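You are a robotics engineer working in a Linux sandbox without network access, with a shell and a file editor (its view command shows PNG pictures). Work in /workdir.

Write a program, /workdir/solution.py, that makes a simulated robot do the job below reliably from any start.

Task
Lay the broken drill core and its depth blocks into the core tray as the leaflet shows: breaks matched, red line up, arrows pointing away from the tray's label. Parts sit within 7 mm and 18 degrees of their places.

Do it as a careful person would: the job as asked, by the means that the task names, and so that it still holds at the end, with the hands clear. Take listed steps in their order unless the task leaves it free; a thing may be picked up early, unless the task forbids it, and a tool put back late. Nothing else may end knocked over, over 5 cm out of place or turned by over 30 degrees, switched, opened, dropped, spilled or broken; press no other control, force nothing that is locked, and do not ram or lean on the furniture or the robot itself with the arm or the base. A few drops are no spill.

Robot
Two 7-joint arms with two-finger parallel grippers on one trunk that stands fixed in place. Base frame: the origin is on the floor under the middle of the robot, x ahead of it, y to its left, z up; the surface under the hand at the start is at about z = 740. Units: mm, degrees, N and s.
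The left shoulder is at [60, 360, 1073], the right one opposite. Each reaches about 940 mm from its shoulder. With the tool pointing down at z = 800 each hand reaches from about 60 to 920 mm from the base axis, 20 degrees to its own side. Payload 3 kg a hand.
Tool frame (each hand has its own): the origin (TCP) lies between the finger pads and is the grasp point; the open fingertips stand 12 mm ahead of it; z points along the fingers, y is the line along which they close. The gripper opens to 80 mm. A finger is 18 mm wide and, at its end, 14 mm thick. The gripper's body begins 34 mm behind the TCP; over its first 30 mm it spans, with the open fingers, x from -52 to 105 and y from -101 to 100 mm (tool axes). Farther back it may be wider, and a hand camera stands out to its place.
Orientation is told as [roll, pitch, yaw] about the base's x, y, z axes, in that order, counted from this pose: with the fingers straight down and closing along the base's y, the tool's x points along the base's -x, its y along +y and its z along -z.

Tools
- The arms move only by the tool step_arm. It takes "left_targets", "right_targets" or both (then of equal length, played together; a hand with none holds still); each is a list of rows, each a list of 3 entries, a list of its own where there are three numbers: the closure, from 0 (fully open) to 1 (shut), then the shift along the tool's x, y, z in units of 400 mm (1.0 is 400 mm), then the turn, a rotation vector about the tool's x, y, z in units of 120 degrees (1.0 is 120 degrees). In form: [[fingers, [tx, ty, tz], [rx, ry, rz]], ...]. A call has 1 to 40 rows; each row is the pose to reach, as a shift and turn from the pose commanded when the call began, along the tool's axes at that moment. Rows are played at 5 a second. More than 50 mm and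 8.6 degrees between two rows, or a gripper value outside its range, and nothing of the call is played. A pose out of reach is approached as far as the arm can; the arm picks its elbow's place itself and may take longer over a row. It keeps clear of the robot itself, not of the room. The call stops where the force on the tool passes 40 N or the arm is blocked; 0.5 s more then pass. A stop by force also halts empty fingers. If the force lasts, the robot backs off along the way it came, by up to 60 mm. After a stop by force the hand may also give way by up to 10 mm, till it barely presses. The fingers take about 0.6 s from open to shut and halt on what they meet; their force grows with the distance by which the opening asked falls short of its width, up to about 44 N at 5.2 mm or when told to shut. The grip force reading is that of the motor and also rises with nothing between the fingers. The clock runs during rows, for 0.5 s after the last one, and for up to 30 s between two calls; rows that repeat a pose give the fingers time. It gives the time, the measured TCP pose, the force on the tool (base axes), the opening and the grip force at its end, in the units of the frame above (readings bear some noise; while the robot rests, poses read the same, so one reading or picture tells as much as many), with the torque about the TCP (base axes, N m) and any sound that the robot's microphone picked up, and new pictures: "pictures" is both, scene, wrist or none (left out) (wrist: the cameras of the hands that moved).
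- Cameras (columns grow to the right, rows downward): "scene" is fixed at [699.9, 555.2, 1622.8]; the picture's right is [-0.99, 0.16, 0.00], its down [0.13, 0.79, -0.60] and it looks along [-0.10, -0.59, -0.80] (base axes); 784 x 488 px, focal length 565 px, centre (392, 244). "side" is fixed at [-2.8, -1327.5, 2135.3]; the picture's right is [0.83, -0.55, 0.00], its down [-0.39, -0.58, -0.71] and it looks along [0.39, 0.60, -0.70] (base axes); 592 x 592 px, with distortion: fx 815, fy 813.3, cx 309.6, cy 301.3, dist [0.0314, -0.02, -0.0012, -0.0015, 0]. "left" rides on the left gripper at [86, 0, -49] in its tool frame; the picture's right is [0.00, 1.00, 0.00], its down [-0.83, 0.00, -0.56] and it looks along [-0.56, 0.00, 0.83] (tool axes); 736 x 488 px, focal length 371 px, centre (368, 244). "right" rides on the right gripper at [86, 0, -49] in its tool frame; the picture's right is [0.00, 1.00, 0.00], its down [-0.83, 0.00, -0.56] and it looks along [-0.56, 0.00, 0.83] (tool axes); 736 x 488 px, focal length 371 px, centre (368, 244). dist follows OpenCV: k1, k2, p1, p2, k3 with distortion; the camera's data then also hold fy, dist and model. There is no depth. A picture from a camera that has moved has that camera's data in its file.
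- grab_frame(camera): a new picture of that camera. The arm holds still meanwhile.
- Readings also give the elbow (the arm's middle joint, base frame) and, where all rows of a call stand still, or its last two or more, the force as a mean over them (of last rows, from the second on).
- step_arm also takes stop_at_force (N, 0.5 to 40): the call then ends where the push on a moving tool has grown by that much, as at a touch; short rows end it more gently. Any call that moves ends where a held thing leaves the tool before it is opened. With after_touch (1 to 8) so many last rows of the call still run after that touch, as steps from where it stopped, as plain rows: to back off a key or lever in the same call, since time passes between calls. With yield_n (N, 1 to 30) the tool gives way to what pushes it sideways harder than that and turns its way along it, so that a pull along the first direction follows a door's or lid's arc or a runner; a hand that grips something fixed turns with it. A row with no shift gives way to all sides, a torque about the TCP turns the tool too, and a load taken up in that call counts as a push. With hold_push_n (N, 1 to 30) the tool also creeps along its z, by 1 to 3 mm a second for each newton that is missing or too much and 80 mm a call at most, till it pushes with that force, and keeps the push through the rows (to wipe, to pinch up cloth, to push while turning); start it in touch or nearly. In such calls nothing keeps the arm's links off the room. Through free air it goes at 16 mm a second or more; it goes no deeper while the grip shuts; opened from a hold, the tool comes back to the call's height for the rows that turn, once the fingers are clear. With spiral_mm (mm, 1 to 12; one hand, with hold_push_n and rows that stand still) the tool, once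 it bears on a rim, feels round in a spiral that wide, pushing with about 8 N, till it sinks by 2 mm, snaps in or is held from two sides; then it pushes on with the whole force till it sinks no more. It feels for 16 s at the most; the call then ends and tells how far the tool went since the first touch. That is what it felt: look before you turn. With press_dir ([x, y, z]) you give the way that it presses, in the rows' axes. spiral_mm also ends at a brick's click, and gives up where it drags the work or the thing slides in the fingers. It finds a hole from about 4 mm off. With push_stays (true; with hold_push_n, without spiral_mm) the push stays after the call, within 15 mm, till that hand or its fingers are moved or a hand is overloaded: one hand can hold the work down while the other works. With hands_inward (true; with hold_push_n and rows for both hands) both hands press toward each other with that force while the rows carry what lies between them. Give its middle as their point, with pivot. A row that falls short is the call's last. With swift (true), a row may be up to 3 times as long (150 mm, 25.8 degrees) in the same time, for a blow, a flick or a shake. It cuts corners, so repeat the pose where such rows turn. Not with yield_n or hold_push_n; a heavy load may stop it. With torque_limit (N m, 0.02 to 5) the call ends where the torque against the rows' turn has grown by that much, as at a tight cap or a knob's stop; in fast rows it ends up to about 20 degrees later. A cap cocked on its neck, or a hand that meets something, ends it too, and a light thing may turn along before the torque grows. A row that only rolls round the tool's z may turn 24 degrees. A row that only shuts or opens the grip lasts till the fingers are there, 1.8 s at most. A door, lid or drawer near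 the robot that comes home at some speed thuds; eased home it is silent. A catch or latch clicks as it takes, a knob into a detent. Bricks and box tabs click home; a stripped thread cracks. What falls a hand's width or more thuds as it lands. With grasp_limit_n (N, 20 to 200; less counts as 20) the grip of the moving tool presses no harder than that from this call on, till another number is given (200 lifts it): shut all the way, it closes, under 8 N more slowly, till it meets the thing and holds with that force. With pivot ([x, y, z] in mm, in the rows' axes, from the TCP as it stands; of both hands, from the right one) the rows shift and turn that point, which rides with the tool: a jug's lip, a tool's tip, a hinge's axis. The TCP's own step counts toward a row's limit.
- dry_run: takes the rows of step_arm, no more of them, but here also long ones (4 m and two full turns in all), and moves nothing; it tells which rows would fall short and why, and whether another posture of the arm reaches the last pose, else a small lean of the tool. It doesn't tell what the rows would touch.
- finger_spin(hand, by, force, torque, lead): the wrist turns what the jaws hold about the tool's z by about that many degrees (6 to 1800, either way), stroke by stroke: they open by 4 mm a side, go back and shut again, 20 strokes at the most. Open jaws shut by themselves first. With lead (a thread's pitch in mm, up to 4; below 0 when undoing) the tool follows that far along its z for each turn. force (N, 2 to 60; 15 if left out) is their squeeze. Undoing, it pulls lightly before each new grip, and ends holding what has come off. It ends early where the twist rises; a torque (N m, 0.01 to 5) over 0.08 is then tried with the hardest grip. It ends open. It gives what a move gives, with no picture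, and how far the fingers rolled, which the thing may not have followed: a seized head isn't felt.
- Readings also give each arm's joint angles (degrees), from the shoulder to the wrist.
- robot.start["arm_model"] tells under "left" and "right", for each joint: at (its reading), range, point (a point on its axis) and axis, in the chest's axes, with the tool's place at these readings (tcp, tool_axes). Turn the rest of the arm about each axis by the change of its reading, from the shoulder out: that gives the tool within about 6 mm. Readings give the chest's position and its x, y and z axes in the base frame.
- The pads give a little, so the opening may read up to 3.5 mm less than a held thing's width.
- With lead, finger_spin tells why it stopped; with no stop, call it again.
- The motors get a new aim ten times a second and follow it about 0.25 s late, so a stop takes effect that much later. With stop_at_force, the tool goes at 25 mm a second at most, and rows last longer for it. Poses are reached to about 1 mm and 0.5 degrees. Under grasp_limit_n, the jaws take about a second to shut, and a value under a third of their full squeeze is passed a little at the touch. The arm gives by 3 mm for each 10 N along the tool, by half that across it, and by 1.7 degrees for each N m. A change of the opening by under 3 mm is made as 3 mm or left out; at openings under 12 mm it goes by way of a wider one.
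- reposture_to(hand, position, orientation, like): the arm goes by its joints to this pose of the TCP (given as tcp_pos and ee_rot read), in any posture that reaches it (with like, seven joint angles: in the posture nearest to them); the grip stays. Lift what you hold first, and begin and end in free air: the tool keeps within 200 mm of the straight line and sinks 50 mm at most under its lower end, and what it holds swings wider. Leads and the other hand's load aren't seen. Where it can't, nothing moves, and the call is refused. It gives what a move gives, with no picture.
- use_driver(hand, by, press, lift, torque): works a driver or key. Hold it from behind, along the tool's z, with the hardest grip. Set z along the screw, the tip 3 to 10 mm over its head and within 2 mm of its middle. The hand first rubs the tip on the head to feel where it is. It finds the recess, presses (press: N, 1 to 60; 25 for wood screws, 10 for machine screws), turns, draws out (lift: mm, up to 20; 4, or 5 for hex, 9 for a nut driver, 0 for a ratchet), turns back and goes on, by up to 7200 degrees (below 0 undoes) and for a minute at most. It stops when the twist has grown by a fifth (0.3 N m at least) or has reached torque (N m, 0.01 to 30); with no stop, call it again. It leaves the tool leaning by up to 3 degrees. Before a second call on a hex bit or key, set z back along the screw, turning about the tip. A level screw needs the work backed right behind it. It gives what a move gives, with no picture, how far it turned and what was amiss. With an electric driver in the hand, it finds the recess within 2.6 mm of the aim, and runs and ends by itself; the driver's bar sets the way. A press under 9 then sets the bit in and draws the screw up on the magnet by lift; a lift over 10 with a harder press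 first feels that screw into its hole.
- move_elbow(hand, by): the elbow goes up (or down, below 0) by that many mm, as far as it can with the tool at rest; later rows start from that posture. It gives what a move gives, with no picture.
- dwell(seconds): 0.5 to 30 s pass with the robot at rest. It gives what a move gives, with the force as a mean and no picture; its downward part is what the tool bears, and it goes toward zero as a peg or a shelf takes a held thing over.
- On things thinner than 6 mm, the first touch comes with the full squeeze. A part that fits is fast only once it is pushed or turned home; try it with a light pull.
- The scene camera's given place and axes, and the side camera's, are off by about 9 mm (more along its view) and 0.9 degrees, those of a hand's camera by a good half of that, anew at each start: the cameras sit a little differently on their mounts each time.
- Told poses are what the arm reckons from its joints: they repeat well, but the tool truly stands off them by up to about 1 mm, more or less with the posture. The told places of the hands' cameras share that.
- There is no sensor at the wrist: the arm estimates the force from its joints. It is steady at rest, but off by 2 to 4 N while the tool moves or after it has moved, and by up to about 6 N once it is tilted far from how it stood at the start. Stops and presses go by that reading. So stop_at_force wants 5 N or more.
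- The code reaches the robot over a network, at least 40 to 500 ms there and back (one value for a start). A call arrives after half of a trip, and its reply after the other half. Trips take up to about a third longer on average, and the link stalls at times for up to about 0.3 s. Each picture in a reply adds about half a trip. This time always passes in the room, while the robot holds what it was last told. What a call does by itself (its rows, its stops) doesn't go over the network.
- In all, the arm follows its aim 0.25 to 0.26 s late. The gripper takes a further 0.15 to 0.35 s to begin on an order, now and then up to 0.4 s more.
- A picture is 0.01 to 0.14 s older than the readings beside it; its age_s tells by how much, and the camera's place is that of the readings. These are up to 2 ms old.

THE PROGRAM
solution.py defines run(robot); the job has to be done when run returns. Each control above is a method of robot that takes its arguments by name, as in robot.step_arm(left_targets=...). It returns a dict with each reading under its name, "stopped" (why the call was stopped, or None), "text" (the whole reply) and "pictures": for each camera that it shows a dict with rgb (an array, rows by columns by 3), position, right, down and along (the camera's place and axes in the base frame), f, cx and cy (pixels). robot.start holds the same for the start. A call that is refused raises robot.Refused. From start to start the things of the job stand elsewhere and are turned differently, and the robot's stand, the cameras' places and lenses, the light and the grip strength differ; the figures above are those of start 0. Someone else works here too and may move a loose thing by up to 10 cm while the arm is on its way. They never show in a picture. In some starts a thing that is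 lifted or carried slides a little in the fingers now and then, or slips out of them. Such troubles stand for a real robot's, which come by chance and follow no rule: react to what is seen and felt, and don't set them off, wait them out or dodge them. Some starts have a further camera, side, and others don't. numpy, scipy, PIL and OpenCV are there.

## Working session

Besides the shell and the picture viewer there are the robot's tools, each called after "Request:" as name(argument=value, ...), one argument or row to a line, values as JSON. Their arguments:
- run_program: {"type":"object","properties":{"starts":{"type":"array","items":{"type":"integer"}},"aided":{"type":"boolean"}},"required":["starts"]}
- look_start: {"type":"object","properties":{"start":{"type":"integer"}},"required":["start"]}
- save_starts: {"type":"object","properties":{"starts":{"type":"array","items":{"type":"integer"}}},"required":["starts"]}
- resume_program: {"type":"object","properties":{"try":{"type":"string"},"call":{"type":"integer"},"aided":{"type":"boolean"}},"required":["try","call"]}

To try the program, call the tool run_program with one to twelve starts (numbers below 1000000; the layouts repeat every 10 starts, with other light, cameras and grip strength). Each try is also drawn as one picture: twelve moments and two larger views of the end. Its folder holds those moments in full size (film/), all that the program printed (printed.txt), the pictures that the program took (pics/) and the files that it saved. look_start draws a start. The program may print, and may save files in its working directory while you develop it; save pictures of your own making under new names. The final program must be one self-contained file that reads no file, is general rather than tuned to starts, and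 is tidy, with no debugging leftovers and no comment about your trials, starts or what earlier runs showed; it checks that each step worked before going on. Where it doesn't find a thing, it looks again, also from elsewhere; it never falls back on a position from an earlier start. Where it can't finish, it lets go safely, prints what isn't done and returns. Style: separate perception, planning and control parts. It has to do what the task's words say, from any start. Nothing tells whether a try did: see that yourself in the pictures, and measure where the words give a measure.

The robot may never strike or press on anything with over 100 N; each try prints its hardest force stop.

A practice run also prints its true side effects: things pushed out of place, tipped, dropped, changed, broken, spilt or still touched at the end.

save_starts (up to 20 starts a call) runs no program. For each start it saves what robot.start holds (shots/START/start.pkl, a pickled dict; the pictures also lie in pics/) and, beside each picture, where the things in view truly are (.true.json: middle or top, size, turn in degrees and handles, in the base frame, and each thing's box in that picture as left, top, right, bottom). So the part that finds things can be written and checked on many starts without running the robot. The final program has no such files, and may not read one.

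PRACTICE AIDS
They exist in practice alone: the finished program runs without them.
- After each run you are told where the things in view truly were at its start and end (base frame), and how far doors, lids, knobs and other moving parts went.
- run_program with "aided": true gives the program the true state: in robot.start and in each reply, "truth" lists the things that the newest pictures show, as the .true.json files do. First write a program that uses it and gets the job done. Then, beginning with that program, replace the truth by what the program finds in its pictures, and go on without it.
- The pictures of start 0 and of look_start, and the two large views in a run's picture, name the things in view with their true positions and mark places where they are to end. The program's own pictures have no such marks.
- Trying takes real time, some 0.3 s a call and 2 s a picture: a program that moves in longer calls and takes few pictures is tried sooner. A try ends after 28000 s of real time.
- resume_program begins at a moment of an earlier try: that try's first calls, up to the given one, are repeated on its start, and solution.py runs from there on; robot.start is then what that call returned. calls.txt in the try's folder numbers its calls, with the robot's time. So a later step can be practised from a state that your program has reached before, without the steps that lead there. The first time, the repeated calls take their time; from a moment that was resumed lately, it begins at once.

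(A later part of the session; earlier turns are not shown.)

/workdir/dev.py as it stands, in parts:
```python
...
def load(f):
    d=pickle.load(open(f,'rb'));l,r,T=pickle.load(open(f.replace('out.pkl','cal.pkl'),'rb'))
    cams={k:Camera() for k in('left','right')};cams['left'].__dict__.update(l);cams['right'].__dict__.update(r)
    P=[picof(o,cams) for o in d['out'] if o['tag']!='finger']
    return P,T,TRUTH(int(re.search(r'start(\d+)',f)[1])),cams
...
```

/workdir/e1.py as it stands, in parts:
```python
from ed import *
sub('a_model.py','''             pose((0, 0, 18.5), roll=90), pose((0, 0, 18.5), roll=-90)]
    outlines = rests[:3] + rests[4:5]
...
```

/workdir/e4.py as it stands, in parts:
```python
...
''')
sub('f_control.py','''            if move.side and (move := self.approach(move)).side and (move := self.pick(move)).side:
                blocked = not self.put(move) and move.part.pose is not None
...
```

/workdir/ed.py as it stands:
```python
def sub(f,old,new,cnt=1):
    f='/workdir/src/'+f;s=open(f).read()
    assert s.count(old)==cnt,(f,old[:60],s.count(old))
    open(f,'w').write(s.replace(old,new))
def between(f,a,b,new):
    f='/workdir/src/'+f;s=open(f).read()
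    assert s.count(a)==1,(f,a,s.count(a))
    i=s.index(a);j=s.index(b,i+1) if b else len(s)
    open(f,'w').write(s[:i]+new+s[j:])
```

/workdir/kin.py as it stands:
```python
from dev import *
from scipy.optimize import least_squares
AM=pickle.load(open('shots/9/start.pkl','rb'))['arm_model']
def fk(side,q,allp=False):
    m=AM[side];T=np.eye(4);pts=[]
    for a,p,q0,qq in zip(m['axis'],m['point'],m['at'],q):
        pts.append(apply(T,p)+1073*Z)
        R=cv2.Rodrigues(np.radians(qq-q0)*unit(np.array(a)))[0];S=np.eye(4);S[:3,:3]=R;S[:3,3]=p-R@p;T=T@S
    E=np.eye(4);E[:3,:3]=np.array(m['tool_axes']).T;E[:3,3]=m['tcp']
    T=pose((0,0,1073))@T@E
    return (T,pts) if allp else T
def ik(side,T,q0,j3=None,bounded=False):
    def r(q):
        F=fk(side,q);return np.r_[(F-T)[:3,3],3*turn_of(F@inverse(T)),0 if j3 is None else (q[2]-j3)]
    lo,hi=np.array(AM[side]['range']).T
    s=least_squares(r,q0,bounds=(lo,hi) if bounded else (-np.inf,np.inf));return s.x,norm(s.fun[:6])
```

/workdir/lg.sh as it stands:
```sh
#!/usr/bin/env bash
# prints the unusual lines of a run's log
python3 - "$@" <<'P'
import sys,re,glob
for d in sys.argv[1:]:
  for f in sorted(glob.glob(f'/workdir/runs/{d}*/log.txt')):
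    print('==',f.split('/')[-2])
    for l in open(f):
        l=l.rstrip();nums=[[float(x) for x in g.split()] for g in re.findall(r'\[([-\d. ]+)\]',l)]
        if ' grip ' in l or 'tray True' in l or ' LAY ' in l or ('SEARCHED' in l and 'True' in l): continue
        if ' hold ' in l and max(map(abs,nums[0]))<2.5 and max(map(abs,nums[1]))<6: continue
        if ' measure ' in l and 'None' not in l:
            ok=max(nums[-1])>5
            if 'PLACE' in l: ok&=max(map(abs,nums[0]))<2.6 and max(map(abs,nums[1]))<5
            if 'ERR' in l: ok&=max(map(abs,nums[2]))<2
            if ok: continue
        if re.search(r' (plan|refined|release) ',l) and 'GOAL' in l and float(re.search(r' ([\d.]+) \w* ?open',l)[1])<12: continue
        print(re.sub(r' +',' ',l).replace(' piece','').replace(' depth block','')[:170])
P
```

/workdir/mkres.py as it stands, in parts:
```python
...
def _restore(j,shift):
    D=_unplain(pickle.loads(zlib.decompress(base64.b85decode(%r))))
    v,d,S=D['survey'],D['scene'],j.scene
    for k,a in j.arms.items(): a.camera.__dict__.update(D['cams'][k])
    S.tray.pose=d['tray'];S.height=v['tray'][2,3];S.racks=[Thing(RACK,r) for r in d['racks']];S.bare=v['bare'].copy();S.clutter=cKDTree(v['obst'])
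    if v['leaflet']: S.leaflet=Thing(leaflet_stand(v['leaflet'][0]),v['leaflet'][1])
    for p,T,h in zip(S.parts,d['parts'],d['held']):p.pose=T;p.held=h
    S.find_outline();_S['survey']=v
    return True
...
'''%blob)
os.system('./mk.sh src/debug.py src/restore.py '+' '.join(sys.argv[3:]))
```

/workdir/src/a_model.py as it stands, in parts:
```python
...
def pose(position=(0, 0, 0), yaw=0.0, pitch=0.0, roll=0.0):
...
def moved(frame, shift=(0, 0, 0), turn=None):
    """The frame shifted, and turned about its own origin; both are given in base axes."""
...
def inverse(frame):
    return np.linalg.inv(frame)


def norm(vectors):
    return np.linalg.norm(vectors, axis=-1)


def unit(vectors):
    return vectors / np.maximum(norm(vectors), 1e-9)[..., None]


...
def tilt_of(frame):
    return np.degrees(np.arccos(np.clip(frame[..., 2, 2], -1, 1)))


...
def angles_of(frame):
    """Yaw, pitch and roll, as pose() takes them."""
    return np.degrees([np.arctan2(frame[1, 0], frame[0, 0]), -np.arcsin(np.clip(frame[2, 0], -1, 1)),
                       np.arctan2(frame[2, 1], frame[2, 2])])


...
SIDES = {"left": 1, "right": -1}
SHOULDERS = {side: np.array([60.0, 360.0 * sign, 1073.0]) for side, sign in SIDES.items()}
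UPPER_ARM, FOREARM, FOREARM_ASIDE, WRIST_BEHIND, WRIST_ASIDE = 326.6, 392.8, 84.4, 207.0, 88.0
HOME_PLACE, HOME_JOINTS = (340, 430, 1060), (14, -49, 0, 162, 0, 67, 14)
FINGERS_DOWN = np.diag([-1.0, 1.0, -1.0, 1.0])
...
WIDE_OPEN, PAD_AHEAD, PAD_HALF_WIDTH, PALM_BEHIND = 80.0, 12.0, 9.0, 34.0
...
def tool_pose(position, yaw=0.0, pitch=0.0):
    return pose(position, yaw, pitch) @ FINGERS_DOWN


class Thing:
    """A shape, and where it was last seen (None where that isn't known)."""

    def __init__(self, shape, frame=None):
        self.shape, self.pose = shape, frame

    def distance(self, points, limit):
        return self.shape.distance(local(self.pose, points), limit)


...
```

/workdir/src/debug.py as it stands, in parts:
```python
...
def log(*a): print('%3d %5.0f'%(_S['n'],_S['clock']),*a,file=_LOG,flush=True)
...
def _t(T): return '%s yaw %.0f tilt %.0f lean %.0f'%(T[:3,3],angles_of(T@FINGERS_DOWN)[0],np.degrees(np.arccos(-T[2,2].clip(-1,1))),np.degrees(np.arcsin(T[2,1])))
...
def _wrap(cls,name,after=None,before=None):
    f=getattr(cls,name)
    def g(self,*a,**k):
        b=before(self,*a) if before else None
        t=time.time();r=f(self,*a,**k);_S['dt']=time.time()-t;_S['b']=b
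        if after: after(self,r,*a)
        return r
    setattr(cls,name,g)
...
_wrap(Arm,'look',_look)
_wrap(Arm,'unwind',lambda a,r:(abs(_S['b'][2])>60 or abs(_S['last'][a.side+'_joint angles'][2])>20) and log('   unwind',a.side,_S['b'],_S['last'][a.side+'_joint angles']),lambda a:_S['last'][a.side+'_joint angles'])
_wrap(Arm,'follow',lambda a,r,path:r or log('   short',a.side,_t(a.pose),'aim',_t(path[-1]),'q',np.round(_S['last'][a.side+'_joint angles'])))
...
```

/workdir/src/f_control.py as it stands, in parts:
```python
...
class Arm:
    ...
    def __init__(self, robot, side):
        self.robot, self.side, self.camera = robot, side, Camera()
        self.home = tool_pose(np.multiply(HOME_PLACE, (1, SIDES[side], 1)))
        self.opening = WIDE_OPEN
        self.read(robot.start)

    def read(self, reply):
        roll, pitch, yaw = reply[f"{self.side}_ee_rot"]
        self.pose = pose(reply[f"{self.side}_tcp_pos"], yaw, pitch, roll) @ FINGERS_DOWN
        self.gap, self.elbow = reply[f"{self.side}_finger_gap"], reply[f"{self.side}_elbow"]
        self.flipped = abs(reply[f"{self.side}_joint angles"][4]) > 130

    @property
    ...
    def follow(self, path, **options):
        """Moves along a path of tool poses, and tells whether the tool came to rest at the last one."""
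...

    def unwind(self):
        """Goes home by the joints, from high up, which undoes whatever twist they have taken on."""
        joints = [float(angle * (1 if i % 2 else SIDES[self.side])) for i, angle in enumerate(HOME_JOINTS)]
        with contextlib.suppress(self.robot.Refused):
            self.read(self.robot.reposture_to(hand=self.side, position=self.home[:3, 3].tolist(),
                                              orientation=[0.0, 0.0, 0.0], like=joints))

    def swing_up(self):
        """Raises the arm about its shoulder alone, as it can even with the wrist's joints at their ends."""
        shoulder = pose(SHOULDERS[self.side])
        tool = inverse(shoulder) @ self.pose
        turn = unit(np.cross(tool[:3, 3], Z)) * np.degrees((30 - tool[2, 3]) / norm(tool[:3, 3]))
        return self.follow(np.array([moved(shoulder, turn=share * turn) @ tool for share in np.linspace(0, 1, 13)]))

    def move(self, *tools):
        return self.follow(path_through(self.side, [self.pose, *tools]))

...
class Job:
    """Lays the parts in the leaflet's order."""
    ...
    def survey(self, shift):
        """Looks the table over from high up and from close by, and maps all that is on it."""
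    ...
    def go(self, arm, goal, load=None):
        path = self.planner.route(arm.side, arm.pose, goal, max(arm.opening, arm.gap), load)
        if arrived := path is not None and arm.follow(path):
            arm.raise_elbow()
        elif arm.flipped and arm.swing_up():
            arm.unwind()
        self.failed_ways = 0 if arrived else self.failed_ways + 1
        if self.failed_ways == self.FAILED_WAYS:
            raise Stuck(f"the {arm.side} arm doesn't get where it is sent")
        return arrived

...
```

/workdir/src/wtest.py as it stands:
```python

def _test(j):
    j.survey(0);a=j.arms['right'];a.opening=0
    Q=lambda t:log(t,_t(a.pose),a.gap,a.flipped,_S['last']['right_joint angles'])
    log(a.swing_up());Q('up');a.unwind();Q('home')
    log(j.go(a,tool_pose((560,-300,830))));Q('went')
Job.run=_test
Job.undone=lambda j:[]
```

Request:
resume_program(
  try="028_start79",
  call=238,
)

```text
start 79: the program ran to its end; ended at 566 s after 17 calls; force stops 0; side effects: none; picture: runs/029_start79/film.png
truly, at the start (base frame, mm): yellow depth block middle [543.0, -304.0, 760.0], turned -26.0 degrees; short laterite piece middle [632.0, -300.0, 766.0], turned -90.0 degrees; long laterite piece middle [557.0, 163.0, 758.0], turned -108.0 degrees; short sandstone piece middle [632.0, 195.0, 766.0], turned 90.0 degrees; long sandstone piece middle [700.0, -419.0, 766.0], turned -90.0 degrees; green depth block middle [553.0, 55.0, 760.0], turned -25.0 degrees; long marl piece middle [687.0, 446.0, 758.0], turned 108.0 degrees; short marl piece middle [951.0, -344.0, 758.0], turned -109.0 degrees; long limestone piece middle [547.0, -460.0, 758.0], turned -123.0 degrees; short limestone piece middle [545.0, 309.0, 758.0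], turned -86.0 degrees; red depth block middle [569.0, -207.0, 760.0], turned 47.0 degrees; short basalt piece middle [547.0, -118.0, 758.0], turned -107.0 degrees; long basalt piece middle [921.0, 272.0, 758.0], turned -88.0 degrees; short granite piece middle [850.0, 193.0, 758.0], turned 178.0 degrees; long granite piece middle [768.0, -305.0, 766.0], turned -90.0 degrees; white depth block middle [561.0, -16.0, 760.0], turned -38.0 degrees
truly, at the end (base frame, mm): yellow depth block middle [774.0, 83.0, 765.0], turned 90.0 degrees; short laterite piece middle [773.0, 40.0, 763.0], turned -90.0 degrees; long laterite piece middle [773.0, -27.0, 763.0], turned -90.0 degrees; short sandstone piece middle [772.0, -98.0, 763.0], turned -90.0 degrees; long sandstone piece middle [774.0, -163.0, 763.0], turned -90.0 degrees; green depth block middle [715.0, 83.0, 765.0], turned 90.0 degrees; long marl piece middle [714.0, 24.0, 763.0], turned -90.0 degrees; short marl piece middle [653.0, -17.0, 770.0], turned -140.0 degrees; long limestone piece middle [547.0, -460.0, 758.0], turned -123.0 degrees; short limestone piece middle [545.0, 309.0, 758.0], turned -86.0 degrees; red depth block middle [569.0, -207.0, 760.0], turned 47.0 degrees; short basalt piece middle [547.0, -118.0, 758.0], turned -107.0 degrees; long basalt piece middle [921.0, 272.0, 758.0], turned -88.0 degrees; short granite piece middle [850.0, 193.0, 758.0], turned 178.0 degrees; long granite piece middle [768.0, -305.0, 766.0], turned -90.0 degrees; white depth block middle [561.0, -16.0, 760.0], turned -38.0 degrees
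```

```bash
cd /workdir && cat runs/029_start79/log.txt | cut -c1-330
```

```text
  1   527 True
  1   527 up [ 681.6   19.9 1098.8] yaw 64 tilt 60 lean -39 35.6 True [72.0, 47.1, -47.2, 67.7, 161.4, -32.6, -163.9]
  1   527    REFUSED reposture_to it found no way there; nothing moved
  1   527    unwind right [72.0, 47.1, -47.2, 67.7, 161.4, -32.6, -163.9] [72.0, 47.1, -47.2, 67.7, 161.4, -32.6, -163.9]
  1   527 home [ 681.6   19.9 1098.8] yaw 64 tilt 60 lean -39 35.6 True [72.0, 47.1, -47.2, 67.7, 161.4, -32.6, -163.9]
  2   528    ! None ['right hand out of reach, approached as far as the arm can: row 2 (row 2: joint 5, 6 at its end (1 is at the shoulder); short by 9.0 mm and 4.0 degrees)']
  3   530    short right [ 678.2   10.5 1091. ] yaw 61 tilt 58 lean -37 aim [ 560. -300.  830.] yaw -0 tilt 0 lean 0 q [  71.   45.  -45.   70.  162.  -32. -165.]
  4   533    REFUSED reposture_to it found no way there; nothing moved
  4   533    unwind right [70.7, 43.9, -44.8, 69.5, 161.1, -33.0, -164.8] [70.7, 43.9, -44.8, 69.5, 161.1, -33.0, -164.8]
  4   533 False
  4   533 went [ 677.8   10.2 1103.5] yaw 61 tilt 58 lean -37 35.6 True [70.7, 43.9, -44.8, 69.5, 161.1, -33.0, -164.8]
  8   549    ! stopped in row 8 (right hand): the force on the tool changed by as much as was asked; the  []
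  9   551    short right [677.5  10.3 819.1] yaw 61 tilt 58 lean -37 aim [677.8  10.2 752. ] yaw 61 tilt 58 lean -37 q [  80.   76.  -50.   79.  142.  -12. -114.]
 10   552    grip r 44 gap 43.6 [677.5  10.3 819.1] yaw 61 tilt 58 lean -37 F [-2.   0.3  2.5]
 12   556    ! None ['right hand out of reach, approached as far as the arm can: row 8 (row 8: joint 5, 6 at its end (1 is at the shoulder); short by 9.0 mm and 2.0 degrees)']
 13   558    short right [ 563.8 -104.1  921. ] yaw 33 tilt 24 lean -12 aim [ 340. -430. 1060.] yaw 0 tilt 0 lean 0 q [  41.   29.   -9.  100.  164.  -32. -164.]
 15   566 END real 445s cpu 1s 151 MB worst seen [inf inf] max q5 163.7
```

```bash
cd /workdir && cat > t60.py <<'E'
from kin import *
side='right';qh=np.array([a*(1 if i%2 else -1) for i,a in enumerate(HOME_JOINTS)],float)
def dev(q0,q1):
    P=np.array([fk(side,q)[:3,3] for q in np.linspace(q0,q1,21)]);a,b=P[0],P[-1]
    t=np.clip((P-a)@(b-a)/max((b-a)@(b-a),1),0,1)
    return norm(P-a-np.outer(t,b-a)).max().round(),(min(a[2],b[2])-P[:,2].min()).round()
for q0 in ([72.0, 47.1, -47.2, 67.7, 161.4, -32.6, -163.9],[41,29-18,-9,100,164,-32,-164]):
    q0=np.array(q0);T=fk(side,q0);print(T[:3,3],'home',dev(q0,qh))
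    for name,G in (('same',T),('upright',tool_pose(T[:3,3])),('mid',tool_pose((T[:3,3]+(340,-430,1060))/2)),('front',tool_pose((560,-360,1060)))):
        q,e=ik(side,G,[20,0,0,110,-20,70,0],0,True);print(' ',name,q.round(),round(e),dev(q0,q))
E
python t60.py
```

```text
[ 681.59   20.38 1099.06] home (np.float64(285.0), np.float64(0.0))
  same [ 34.  17.  -0. 105. -85.  30.  57.] 0 (np.float64(150.0), np.float64(3.0))
  upright [31. 35.  0. 64. -0. 81. 31.] 0 (np.float64(181.0), np.float64(0.0))
  mid [ 19. -12.  -0. 131.  -0.  61.  19.] 0 (np.float64(164.0), np.float64(0.0))
  front [  0.  -7.   0. 129.  -0.  59.  -0.] 0 (np.float64(205.0), np.float64(0.0))
[ 582.86  -90.32 1098.19] home (np.float64(229.0), np.float64(0.0))
  same [ 25.  -6.   0. 136. -27.  12.  23.] 0 (np.float64(160.0), np.float64(0.0))
  upright [ 27.   6.   0. 107.  -0.  67.  27.] 0 (np.float64(187.0), np.float64(0.0))
  mid [ 14. -24.  -0. 142.  -0.  62.  14.] 0 (np.float64(160.0), np.float64(0.0))
  front [  0.  -7.   0. 129.  -0.  59.  -0.] 0 (np.float64(186.0), np.float64(0.0))
```

```bash
cd /workdir && python - <<'E'
from ed import *
between('f_control.py','    def unwind(self):','    def move(self, *tools):','''    def unwind(self, share=1.0):
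        """From high up, goes a share of the way home by the joints, which undoes whatever twist they have taken on."""
        joints = [float(angle * (1 if i % 2 else SIDES[self.side])) for i, angle in enumerate(HOME_JOINTS)]
        place = (self.pose + share * (self.home - self.pose))[:3, 3].tolist()
        with contextlib.suppress(self.robot.Refused):
            self.read(self.robot.reposture_to(hand=self.side, position=place, orientation=[0.0] * 3, like=joints))

    def unflip(self):
        """Turns a flipped wrist back. The arm is first raised about its shoulder alone, which it can in any posture."""
        shoulder = pose(SHOULDERS[self.side])
        tool = inverse(shoulder) @ self.pose
        turn = unit(np.cross(tool[:3, 3], Z)) * np.degrees((30 - tool[2, 3]) / norm(tool[:3, 3]))
        if self.follow(np.array([moved(shoulder, turn=share * turn) @ tool for share in np.linspace(0, 1, 13)])):
            for share in (0.3, 0.6, 0.0, 1.0):
                if self.flipped:
                    self.unwind(share)

''')
sub('f_control.py','''        elif arm.flipped and arm.swing_up():
            arm.unwind()
''','''        elif arm.flipped:
            arm.unflip()
''')
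sub('debug.py',"lambda a,r:(abs(_S['b'][2])>60","lambda a,r,*k:(k or abs(_S['b'][2])>60")
sub('debug.py',"lambda a:_S['last'][a.side+'_joint angles'])","lambda a,*k:_S['last'].get(a.side+'_joint angles',[0]*7))")
sub('wtest.py',"log(a.swing_up());Q('up');a.unwind();Q('home')","a.unflip();Q('unflipped')")
E
python mkres.py 028_start79 238 src/wtest.py; awk 'length>120' src/[a-z]_*.py
```

```text
2028 solution.py
```

Request:
resume_program(
  try="028_start79",
  call=238,
)

```text
start 79: the program ran to its end; ended at 567 s after 23 calls; force stops 0; side effects: none; picture: runs/030_start79/film.png
truly, at the start (base frame, mm): yellow depth block middle [543.0, -304.0, 760.0], turned -26.0 degrees; short laterite piece middle [632.0, -300.0, 766.0], turned -90.0 degrees; long laterite piece middle [557.0, 163.0, 758.0], turned -108.0 degrees; short sandstone piece middle [632.0, 195.0, 766.0], turned 90.0 degrees; long sandstone piece middle [700.0, -419.0, 766.0], turned -90.0 degrees; green depth block middle [553.0, 55.0, 760.0], turned -25.0 degrees; long marl piece middle [687.0, 446.0, 758.0], turned 108.0 degrees; short marl piece middle [951.0, -344.0, 758.0], turned -109.0 degrees; long limestone piece middle [547.0, -460.0, 758.0], turned -123.0 degrees; short limestone piece middle [545.0, 309.0, 758.0], turned -86.0 degrees; red depth block middle [569.0, -207.0, 760.0], turned 47.0 degrees; short basalt piece middle [547.0, -118.0, 758.0], turned -107.0 degrees; long basalt piece middle [921.0, 272.0, 758.0], turned -88.0 degrees; short granite piece middle [850.0, 193.0, 758.0], turned 178.0 degrees; long granite piece middle [768.0, -305.0, 766.0], turned -90.0 degrees; white depth block middle [561.0, -16.0, 760.0], turned -38.0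 degrees
truly, at the end (base frame, mm): yellow depth block middle [774.0, 83.0, 765.0], turned 90.0 degrees; short laterite piece middle [773.0, 40.0, 763.0], turned -90.0 degrees; long laterite piece middle [773.0, -27.0, 763.0], turned -90.0 degrees; short sandstone piece middle [772.0, -98.0, 763.0], turned -90.0 degrees; long sandstone piece middle [774.0, -163.0, 763.0], turned -90.0 degrees; green depth block middle [715.0, 83.0, 765.0], turned 90.0 degrees; long marl piece middle [715.0, 24.0, 763.0], turned -90.0 degrees; short marl piece middle [652.0, -10.0, 770.0], turned -138.0 degrees; long limestone piece middle [547.0, -460.0, 758.0], turned -123.0 degrees; short limestone piece middle [545.0, 309.0, 758.0], turned -86.0 degrees; red depth block middle [569.0, -207.0, 760.0], turned 47.0 degrees; short basalt piece middle [547.0, -118.0, 758.0], turned -107.0 degrees; long basalt piece middle [921.0, 272.0, 758.0], turned -88.0 degrees; short granite piece middle [850.0, 193.0, 758.0], turned 178.0 degrees; long granite piece middle [768.0, -305.0, 766.0], turned -90.0 degrees; white depth block middle [561.0, -16.0, 760.0], turned -38.0 degrees
```

```bash
cd /workdir && cat runs/030_start79/log.txt | cut -c1-330
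```

```text
  1   527    REFUSED reposture_to it found no way there; nothing moved
  1   527    unwind right [71.8, 47.1, -46.9, 67.6, 160.9, -32.8, -163.6] [71.8, 47.1, -46.9, 67.6, 160.9, -32.8, -163.6]
  1   527    REFUSED reposture_to it found no way there; nothing moved
  1   527    unwind right [71.8, 47.1, -46.9, 67.6, 160.9, -32.8, -163.6] [71.8, 47.1, -46.9, 67.6, 160.9, -32.8, -163.6]
  1   527    REFUSED reposture_to it found no way there; nothing moved
  1   527    unwind right [71.8, 47.1, -46.9, 67.6, 160.9, -32.8, -163.6] [71.8, 47.1, -46.9, 67.6, 160.9, -32.8, -163.6]
  1   527    REFUSED reposture_to it found no way there; nothing moved
  1   527    unwind right [71.8, 47.1, -46.9, 67.6, 160.9, -32.8, -163.6] [71.8, 47.1, -46.9, 67.6, 160.9, -32.8, -163.6]
  1   527 unflipped [ 681.6   19.8 1098.9] yaw 64 tilt 60 lean -39 35.6 True [71.8, 47.1, -46.9, 67.6, 160.9, -32.8, -163.6]
  2   528    ! None ['right hand out of reach, approached as far as the arm can: row 2 (row 2: joint 5, 6 at its end (1 is at the shoulder); short by 9.0 mm and 4.0 degrees)']
  3   530    short right [ 678.1   10.2 1090.8] yaw 61 tilt 58 lean -37 aim [ 560. -300.  830.] yaw -0 tilt 0 lean 0 q [  70.   45.  -45.   70.  162.  -33. -165.]
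  4   533    REFUSED reposture_to it found no way there; nothing moved
  4   533    unwind right [70.3, 44.0, -44.3, 69.1, 160.9, -33.4, -164.7] [70.3, 44.0, -44.3, 69.1, 160.9, -33.4, -164.7]
  4   533    REFUSED reposture_to it found no way there; nothing moved
  4   533    unwind right [70.3, 44.0, -44.3, 69.1, 160.9, -33.4, -164.7] [70.3, 44.0, -44.3, 69.1, 160.9, -33.4, -164.7]
  4   533    REFUSED reposture_to it found no way there; nothing moved
  4   533    unwind right [70.3, 44.0, -44.3, 69.1, 160.9, -33.4, -164.7] [70.3, 44.0, -44.3, 69.1, 160.9, -33.4, -164.7]
  4   533    REFUSED reposture_to it found no way there; nothing moved
  4   533    unwind right [70.3, 44.0, -44.3, 69.1, 160.9, -33.4, -164.7] [70.3, 44.0, -44.3, 69.1, 160.9, -33.4, -164.7]
  4   533 False
  4   533 went [ 678.4   10.8 1103.2] yaw 61 tilt 58 lean -37 35.6 True [70.3, 44.0, -44.3, 69.1, 160.9, -33.4, -164.7]
  8   550    ! stopped in row 8 (right hand): the force on the tool changed by as much as was asked; the  []
  9   551    short right [677.9  10.9 819.6] yaw 61 tilt 58 lean -37 aim [678.4  10.8 752. ] yaw 61 tilt 58 lean -37 q [  79.   77.  -49.   79.  142.  -13. -114.]
 10   553    grip r 44 gap 43.6 [677.9  10.9 819.6] yaw 61 tilt 58 lean -37 F [-0.8  0.8  2.4]
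 12   556    ! None ['right hand out of reach, approached as far as the arm can: row 8 (row 8: joint 5, 6 at its end (1 is at the shoulder); short by 9.0 mm and 2.0 degrees)']
 13   558    short right [ 564.2 -103.5  921. ] yaw 33 tilt 24 lean -12 aim [ 340. -430. 1060.] yaw 0 tilt 0 lean 0 q [  41.   29.   -8.  100.  163.  -33. -164.]
 15   566    unwind right [59.1, 12.5, -27.8, 99.7, 164.0, -33.0, -164.5] [-12.0, -14.5, 30.3, 129.7, 8.3, 63.3, 13.8]
 15   566 END real 47s cpu 1s 152 MB worst seen [inf inf] max q5 164.0
```

```bash
cd /workdir && python - <<'E'
from kin import *
side='right';q0=np.array([71.8, 47.1, -46.9, 67.6, 160.9, -32.8, -163.6]);q1=np.array([25,5,0,110,0,65,25.])
L=[]
for s in (0,.1,.3,.5,.75,1):
    q=q0+s*(q1-q0);T=fk(side,q);y,p,r=angles_of(T@FINGERS_DOWN);L.append((T[:3,3].round(1).tolist(),[round(float(v),1) for v in(r,p,y)],q.round(1).tolist()));print(L[-1],tilt_of(T@FINGERS_DOWN))
open('src/wtest.py','w').write('''

def _test(j):
    j.survey(0);a=j.arms['right'];a.opening=0
    Q=lambda t:log(t,_t(a.pose),a.gap,a.flipped,_S['last']['right_joint angles'])
    a.flipped=False;a.unwind=lambda s=1:0;a.unflip()
    for p,o,q in %r:
        try: a.read(a.robot.reposture_to(hand='right',position=p,orientation=o,like=q));Q('ok')
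        except a.robot.Refused: pass
Job.run=_test
Job.finish=lambda j:0
'''%L)
E
python mkres.py 028_start79 238 src/wtest.py
```

```text
([682.0, 19.6, 1099.1], [-51.8, -36.6, 63.6], [71.8, 47.1, -46.9, 67.6, 160.9, -32.8, -163.6]) 60.27582471836684
([728.7, -9.2, 1127.7], [-53.1, -48.2, 64.2], [67.1, 42.9, -42.2, 71.8, 144.8, -23.0, -144.7]) 66.40700546579568
([781.9, -23.9, 1168.6], [-35.4, -65.9, 57.6], [57.8, 34.5, -32.8, 80.3, 112.6, -3.5, -107.0]) 70.5420981147408
([774.3, -4.7, 1174.1], [14.1, -61.8, 23.9], [48.4, 26.0, -23.4, 88.8, 80.4, 16.1, -69.3]) 62.72046402999944
([689.8, -9.0, 1132.6], [26.8, -27.9, 16.2], [36.7, 15.5, -11.7, 99.4, 40.2, 40.6, -22.2]) 37.87008730865763
([586.2, -114.7, 1086.2], [0.0, 0.0, -0.0], [25.0, 5.0, 0.0, 110.0, 0.0, 65.0, 25.0]) 0.0
2031 solution.py
```

Request:
resume_program(
  try="028_start79",
  call=238,
)

```text
start 79: the program ran to its end; ended at 538 s after 8 calls; force stops 0; side effects: cr piece5 is still touched; picture: runs/031_start79/film.png
truly, at the start (base frame, mm): yellow depth block middle [543.0, -304.0, 760.0], turned -26.0 degrees; short laterite piece middle [632.0, -300.0, 766.0], turned -90.0 degrees; long laterite piece middle [557.0, 163.0, 758.0], turned -108.0 degrees; short sandstone piece middle [632.0, 195.0, 766.0], turned 90.0 degrees; long sandstone piece middle [700.0, -419.0, 766.0], turned -90.0 degrees; green depth block middle [553.0, 55.0, 760.0], turned -25.0 degrees; long marl piece middle [687.0, 446.0, 758.0], turned 108.0 degrees; short marl piece middle [951.0, -344.0, 758.0], turned -109.0 degrees; long limestone piece middle [547.0, -460.0, 758.0], turned -123.0 degrees; short limestone piece middle [545.0, 309.0, 758.0], turned -86.0 degrees; red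 depth block middle [569.0, -207.0, 760.0], turned 47.0 degrees; short basalt piece middle [547.0, -118.0, 758.0], turned -107.0 degrees; long basalt piece middle [921.0, 272.0, 758.0], turned -88.0 degrees; short granite piece middle [850.0, 193.0, 758.0], turned 178.0 degrees; long granite piece middle [768.0, -305.0, 766.0], turned -90.0 degrees; white depth block middle [561.0, -16.0, 760.0], turned -38.0 degrees
truly, at the end (base frame, mm): yellow depth block middle [774.0, 83.0, 765.0], turned 90.0 degrees; short laterite piece middle [773.0, 40.0, 763.0], turned -90.0 degrees; long laterite piece middle [773.0, -27.0, 763.0], turned -90.0 degrees; short sandstone piece middle [772.0, -98.0, 763.0], turned -90.0 degrees; long sandstone piece middle [774.0, -163.0, 763.0], turned -90.0 degrees; green depth block middle [715.0, 83.0, 765.0], turned 90.0 degrees; long marl piece middle [714.0, 24.0, 763.0], turned -90.0 degrees; short marl piece middle [581.0, -115.0, 1065.0], turned 0.0 degrees; long limestone piece middle [547.0, -460.0, 758.0], turned -123.0 degrees; short limestone piece middle [545.0, 309.0, 758.0], turned -86.0 degrees; red depth block middle [569.0, -207.0, 760.0], turned 47.0 degrees; short basalt piece middle [547.0, -118.0, 758.0], turned -107.0 degrees; long basalt piece middle [921.0, 272.0, 758.0], turned -88.0 degrees; short granite piece middle [850.0, 193.0, 758.0], turned 178.0 degrees; long granite piece middle [768.0, -305.0, 766.0], turned -90.0 degrees; white depth block middle [561.0, -16.0, 760.0], turned -38.0 degrees
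```

```bash
cd /workdir && cat runs/031_start79/log.txt | cut -c1-330
```

```text
  3   529 ok [ 681.4   19.7 1098.6] yaw 64 tilt 60 lean -39 35.6 True [71.3, 46.5, -45.1, 68.1, 157.9, -32.9, -161.6]
  4   530 ok [ 729.3   -9.7 1127.6] yaw 64 tilt 66 lean -32 35.6 True [65.0, 41.5, -37.2, 73.0, 135.7, -24.2, -138.0]
  5   532 ok [ 781.4  -24.1 1168.7] yaw 58 tilt 70 lean -14 35.6 False [58.8, 34.7, -34.3, 80.8, 112.2, -2.8, -106.0]
  6   534 ok [ 774.6   -5.5 1173.6] yaw 24 tilt 63 lean 7 35.6 False [46.2, 25.6, -20.7, 88.9, 79.8, 15.5, -69.7]
  7   536 ok [ 689.6   -9.6 1132.7] yaw 16 tilt 38 lean 24 35.6 False [35.7, 15.4, -10.7, 99.4, 40.0, 40.7, -22.1]
  8   538 ok [ 586.6 -114.9 1086.5] yaw 0 tilt 0 lean 0 35.6 False [27.7, 5.0, -2.8, 109.9, 0.4, 65.0, 24.6]
  8   538 END real 17s cpu 1s 152 MB worst seen [inf inf] max q5 157.9
```

```bash
cd /workdir && python - <<'E'
from ed import *
between('f_control.py','    def unwind(self, share=1.0):','    def move(self, *tools):','''    def reposture(self, tool, joints):
        """Goes by the joints to a pose in free air, which undoes whatever twist they have taken on."""
        with contextlib.suppress(self.robot.Refused):
            self.read(self.robot.reposture_to(hand=self.side, position=tool[:3, 3].tolist(), like=joints.tolist(),
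                                              orientation=angles_of(tool @ FINGERS_DOWN)[::-1].tolist()))

    def unflip(self):
        """Turns a flipped wrist back. The arm first swings up about its shoulder, as it can in any posture."""
        shoulder = pose(SHOULDERS[self.side])
        tool = inverse(shoulder) @ self.pose
        turn = unit(np.cross(tool[:3, 3], Z)) * np.degrees((30 - tool[2, 3]) / norm(tool[:3, 3]))
        if self.follow(np.array([moved(shoulder, turn=share * turn) @ tool for share in np.linspace(0, 1, 13)])):
            for joints in np.linspace(self.joints, self.home_joints, 7)[1:]:
                self.reposture(tool_at(self.robot.start["arm_model"][self.side], joints), joints)

''')
sub('f_control.py','''        self.flipped = abs(reply[f"{self.side}_joint angles"][4]) > 130
''','''        self.joints = reply[f"{self.side}_joint angles"]

    @property
    def flipped(self):
        return abs(self.joints[4]) > 130
''')
sub('f_control.py','''        self.opening = WIDE_OPEN
        self.read(robot.start)''','''        self.home_joints = np.multiply(HOME_JOINTS, np.resize([SIDES[side], 1.0], 7))
        self.opening = WIDE_OPEN
        self.read(robot.start)''')
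sub('f_control.py','arm.unwind()','arm.reposture(arm.home, arm.home_joints)',2)
sub('a_model.py','''class Thing:''','''def tool_at(model, joints):
    """The tool's pose at some joint angles, by the robot's own model of an arm."""
    chain, tool = pose(CHEST), pose(model["tcp"])
    tool[:3, :3] = np.transpose(model["tool_axes"])
    for axis, point, change in zip(model["axis"], model["point"], joints - model["at"]):
        chain = chain @ moved(pose(point), turn=np.multiply(axis, change)) @ inverse(pose(point))
    return chain @ tool


class Thing:''')
sub('a_model.py','''SHOULDERS = {side: np.array([60.0, 360.0 * sign, 1073.0]) for side, sign in SIDES.items()}''','''CHEST = 1073 * Z
SHOULDERS = {side: CHEST + (60, 360 * sign, 0) for side, sign in SIDES.items()}''')
sub('debug.py',"_wrap(Arm,'unwind',lambda a,r,*k:(k or abs(_S['b'][2])>60","_wrap(Arm,'unflip',lambda a,r:log('   UNFLIP',a.side,a.joints))\n_wrap(Arm,'reposture',lambda a,r,*k:(abs(_S['b'][4])>60 or abs(_S['b'][2])>60")
import pickle,json
AM=pickle.load(open('shots/9/start.pkl','rb'))['arm_model']
s=open('mkres.py').read()
s=s.replace("    v,d,S=D['survey']","    j.arms['left'].robot.start.setdefault('arm_model',%s)\n    v,d,S=D['survey']"%repr(AM));open('mkres.py','w').write(s)
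E
python mkres.py 028_start79 255; awk 'length>120' src/[a-z]_*.py
```

```text
2035 solution.py
```

Request:
resume_program(
  try="028_start79",
  call=255,
)

```text
start 79: the program ran to its end; ended at 1023 s after 220 calls; force stops 0; side effects: none; picture: runs/032_start79/film.png
truly, at the start (base frame, mm): yellow depth block middle [543.0, -304.0, 760.0], turned -26.0 degrees; short laterite piece middle [632.0, -300.0, 766.0], turned -90.0 degrees; long laterite piece middle [557.0, 163.0, 758.0], turned -108.0 degrees; short sandstone piece middle [632.0, 195.0, 766.0], turned 90.0 degrees; long sandstone piece middle [700.0, -419.0, 766.0], turned -90.0 degrees; green depth block middle [553.0, 55.0, 760.0], turned -25.0 degrees; long marl piece middle [687.0, 446.0, 758.0], turned 108.0 degrees; short marl piece middle [951.0, -344.0, 758.0], turned -109.0 degrees; long limestone piece middle [547.0, -460.0, 758.0], turned -123.0 degrees; short limestone piece middle [545.0, 309.0, 758.0], turned -86.0 degrees; red depth block middle [569.0, -207.0, 760.0], turned 47.0 degrees; short basalt piece middle [547.0, -118.0, 758.0], turned -107.0 degrees; long basalt piece middle [921.0, 272.0, 758.0], turned -88.0 degrees; short granite piece middle [850.0, 193.0, 758.0], turned 178.0 degrees; long granite piece middle [768.0, -305.0, 766.0], turned -90.0 degrees; white depth block middle [561.0, -16.0, 760.0], turned -38.0 degrees
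truly, at the end (base frame, mm): yellow depth block middle [774.0, 83.0, 765.0], turned 90.0 degrees; short laterite piece middle [773.0, 40.0, 763.0], turned -90.0 degrees; long laterite piece middle [773.0, -27.0, 763.0], turned -90.0 degrees; short sandstone piece middle [772.0, -98.0, 763.0], turned -90.0 degrees; long sandstone piece middle [774.0, -163.0, 763.0], turned -90.0 degrees; green depth block middle [715.0, 83.0, 765.0], turned 90.0 degrees; long marl piece middle [714.0, 24.0, 763.0], turned -90.0 degrees; short marl piece middle [714.0, -40.0, 763.0], turned -90.0 degrees; long limestone piece middle [715.0, -113.0, 763.0], turned -90.0 degrees; short limestone piece middle [716.0, -180.0, 763.0], turned -90.0 degrees; red depth block middle [656.0, 82.0, 765.0], turned 90.0 degrees; short basalt piece middle [657.0, 41.0, 763.0], turned -90.0 degrees; long basalt piece middle [657.0, -23.0, 763.0], turned -90.0 degrees; short granite piece middle [657.0, -84.0, 763.0], turned -90.0 degrees; long granite piece middle [657.0, -151.0, 763.0], turned -90.0 degrees; white depth block middle [657.0, -202.0, 765.0], turned 90.0 degrees
The short basalt piece slipped out of the hand.
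Done: all parts are seen within 1.5 mm and 2.5 degrees of their places.
```

```bash
cd /workdir && head -40 runs/032_start79/log.txt | grep -v SEARCHED | cut -c1-230; ./lg.sh 032_start79 | cut -c1-200
```

```text
  0     0 LAY short marl piece [639.4  76.3 779.2][145.3 -36.8 -41.9]
  0     0   plan short marl piece right 13.0 squar open 44 lift 5.5 GOAL 0.3s
  1   547    ! None ['right hand out of reach, approached as far as the arm can: row 6 (row 6: joint 6, 7 at its end (1 is at the shoulder); short by 6.0 mm and 6.0 degrees)']
  2   548    short right [601.1  68.7 838.5] yaw 112 tilt 31 lean -31 aim [616.5  62.1 844.4] yaw 131 tilt 25 lean -22 q [  34.   53.   19.   77.  126.  -33. -208.]
  3   552    ! None ['right hand out of reach, approached as far as the arm can: row 12 (row 12: joint 5, 6 at its end (1 is at the shoulder); short by 10.0 mm and 2.0 degrees)']
  4   553    short right [ 468.2 -185.1  949.7] yaw 56 tilt 16 lean -8 aim [ 340. -430. 1060.] yaw 0 tilt 0 lean 0 q [  -9.   12.   38.  123.  164.  -33. -196.]
  6   558    unwind right [-121.6, 11.3, 151.5, 123.5, 163.1, -32.8, -194.8] [-97.1, 2.0, 120.7, 131.0, 131.1, -16.4, -159.4]
  7   560    unwind right [-97.1, 2.0, 120.7, 131.0, 131.1, -16.4, -159.4] [-81.2, -12.8, 96.0, 137.6, 105.9, 3.7, -129.2]
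  8   561    unwind right [-81.2, -12.8, 96.0, 137.6, 105.9, 3.7, -129.2] [-64.8, -15.9, 73.5, 143.0, 78.7, 14.3, -103.2]
  9   563    unwind right [-64.8, -15.9, 73.5, 143.0, 78.7, 14.3, -103.2] [-49.1, -28.7, 49.8, 149.4, 54.1, 33.3, -74.0]
 10   564    unwind right [-49.1, -28.7, 49.8, 149.4, 54.1, 33.3, -74.0] [-31.4, -38.9, 24.7, 155.8, 26.9, 50.0, -44.0]
 11   566    UNFLIP right [-13.6, -49.2, -0.3, 162.1, -0.3, 67.1, -13.9]
 11   566   plan short marl piece right 14.6 squar open 44 lift 5.5 GOAL 0.1s
 14   572    measure short marl piece [639.2  77.3 780.5][144.8 -36.8 -41.9]  scores [2.  2.  8.9]
 14   572   refined short marl piece right 14.0 squar open 44 lift 3.5 GOAL 0.0s
 16   578    grip r 0 gap 35.3 [632.5  75.4 795.9] yaw -45 tilt 30 lean 23 F [-1.5 -0.1  1.4]
 21   588    hold [-1.2  0.4 -0.1][ 0.2  0.5 -0. ] 
 21   588    tray True [716.3 -60.9 740. ][-89.8  -0.    0. ]
 23   593    grip r 44 gap 44.3 [713.8 -56.5 778.1] yaw 94 tilt 22 lean -10 F [1.  0.6 2.4]
 25   595    measure short marl piece PLACE [-0.8 -1.2 -0. ][ 0.3  0.  -0.2]  scores [10.3 10.3 12.9]
 25   595 LAY long limestone piece [ 547.9 -459.6  758. ][-123.1   -0.    -0.4]
== 032_start79
 0 0 plan short marl right 13.0 squar open 44 lift 5.5 GOAL 0.3s
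 1 547 ! None ['right hand out of reach, approached as far as the arm can: row 6 (row 6: joint 6, 7 at its end (1 is at the shoulder); short by 6.0 mm and 6.0 degrees)']
 2 548 short right [601.1 68.7 838.5] yaw 112 tilt 31 lean -31 aim [616.5 62.1 844.4] yaw 131 tilt 25 lean -22 q [ 34. 53. 19. 77. 126. -33. -208.]
 3 552 ! None ['right hand out of reach, approached as far as the arm can: row 12 (row 12: joint 5, 6 at its end (1 is at the shoulder); short by 10.0 mm and 2.0 degrees)
 4 553 short right [ 468.2 -185.1 949.7] yaw 56 tilt 16 lean -8 aim [ 340. -430. 1060.] yaw 0 tilt 0 lean 0 q [ -9. 12. 38. 123. 164. -33. -196.]
 6 558 unwind right [-121.6, 11.3, 151.5, 123.5, 163.1, -32.8, -194.8] [-97.1, 2.0, 120.7, 131.0, 131.1, -16.4, -159.4]
 7 560 unwind right [-97.1, 2.0, 120.7, 131.0, 131.1, -16.4, -159.4] [-81.2, -12.8, 96.0, 137.6, 105.9, 3.7, -129.2]
 8 561 unwind right [-81.2, -12.8, 96.0, 137.6, 105.9, 3.7, -129.2] [-64.8, -15.9, 73.5, 143.0, 78.7, 14.3, -103.2]
 9 563 unwind right [-64.8, -15.9, 73.5, 143.0, 78.7, 14.3, -103.2] [-49.1, -28.7, 49.8, 149.4, 54.1, 33.3, -74.0]
 10 564 unwind right [-49.1, -28.7, 49.8, 149.4, 54.1, 33.3, -74.0] [-31.4, -38.9, 24.7, 155.8, 26.9, 50.0, -44.0]
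 11 566 UNFLIP right [-13.6, -49.2, -0.3, 162.1, -0.3, 67.1, -13.9]
 11 566 plan short marl right 14.6 squar open 44 lift 5.5 GOAL 0.1s
 14 572 refined short marl right 14.0 squar open 44 lift 3.5 GOAL 0.0s
 74 697 ! stopped in row 5 (left hand): the held thing left the tool; the commanded pose is now the []
 75 699 short left [ 596.8 -164.7 816.4] yaw -107 tilt 0 lean 0 aim [656.5 44.4 825.1] yaw -90 tilt 0 lean 0 q [ 42. 55. 4. 72. -5. 54. -60.]
 81 711 FOUND short basalt [ 564.3 -128.6 758. ][-106.9 -0. -0.1]
 96 743 INSPECT
106 767 plan long basalt left 68.0 squar open 44 lift 0.0 REST [ 556. -204. 758.][ 0. -0. 54.] 4.7s
109 779 refined NO MOVE
109 779 plan long basalt left 61.8 skew_ open 80 lift 0.0 REST [ 556. -204. 758.][ 0. -0. 90.] 0.9s
112 788 refined long basalt left 14.5 skew_ open 80 lift 0.0 REST [ 556. -204. 758.][ 0. -0. 90.] 0.6s
126 820 plan long basalt right 62.5 squar open 44 lift 0.0 REST [ 556. -204. 758.][ 0. -0. 54.] 8.5s
143 860 plan long basalt left 17.5 touch open 80 lift 0.0 REST [ 556.7 -174.6 757.9][ 0.1 0. 51.8] 0.1s
156 889 short left [ 567.1 -140.7 846. ] yaw -15 tilt 12 lean 12 aim [ 567.9 -140. 850.8] yaw -15 tilt 11 lean 11 q [ 36. 49. 14. 78. -24. 62. 44.]
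211 1000 INSPECT
220 1023 END real 473s cpu 32s 290 MB worst seen [1.5 2.5] max q5 164.2
```

```bash
cd /workdir && cat mk.sh && ls && wc -l src/*.py && ls runs | tail -5
```

```text
#!/usr/bin/env bash
cd /workdir; cat src/[a-z]_*.py "$@" > solution.py; python -m pyflakes solution.py 2>/dev/null | head; python -c "import ast;ast.parse(open('solution.py').read())"; wc -l solution.py
base31.txt
colstat.py
colstat2.py
colstat3.py
dev.py
e.py
e1.py
e10.py
e2.py
e3.py
e4.py
e5.py
e6.py
e7.py
e8.py
e9.py
ed.py
evc.py
evm.py
fit_tray.py
kin.py
lg.sh
lib0.py
mk.sh
mkres.py
mont.py
new31.txt
o0.txt
o1.txt
o2.txt
pics
pv.py
runs
shots
sim.py
solution.py
src
src_bak1
src_bak2
src_bak3
src_bak4
src_bak5
start0
t1.py
t10.py
t11.py
t12.py
t13.py
t14.py
t15.py
t16.py
t17.py
t18.py
t19.py
t2.py
t20.py
t21.py
t22.py
t23.py
t24.py
t25.py
t26.py
t27.py
t28.py
t29.py
t3.py
t30.py
t31.py
t32.py
t33.py
t34.py
t35.py
t36.py
t37.py
t38.py
t39.py
t4.py
t40.py
t41.py
t42.py
t43.py
t44.py
t45.py
t46.py
t47.py
t48.py
t5.py
t50.py
t51.py
t52.py
t53.py
t54.py
t55.py
t56.py
t57.py
t58.py
t59.py
t6.py
t60.py
t7.py
t8.py
t9.py
v
   365 src/a_model.py
   247 src/b_percept.py
    57 src/base0.py
   262 src/c_find.py
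    16 src/chaos.py
    27 src/collect.py
   238 src/d_scene.py
    79 src/debug.py
    18 src/dragtest.py
   450 src/e_plan.py
   375 src/f_control.py
     8 src/only.py
    19 src/restore.py
     9 src/surv3.py
    32 src/test1.py
    13 src/test2.py
    23 src/test3.py
    11 src/wtest.py
  2249 total
028_start79
029_start79
030_start79
031_start79
032_start79
```

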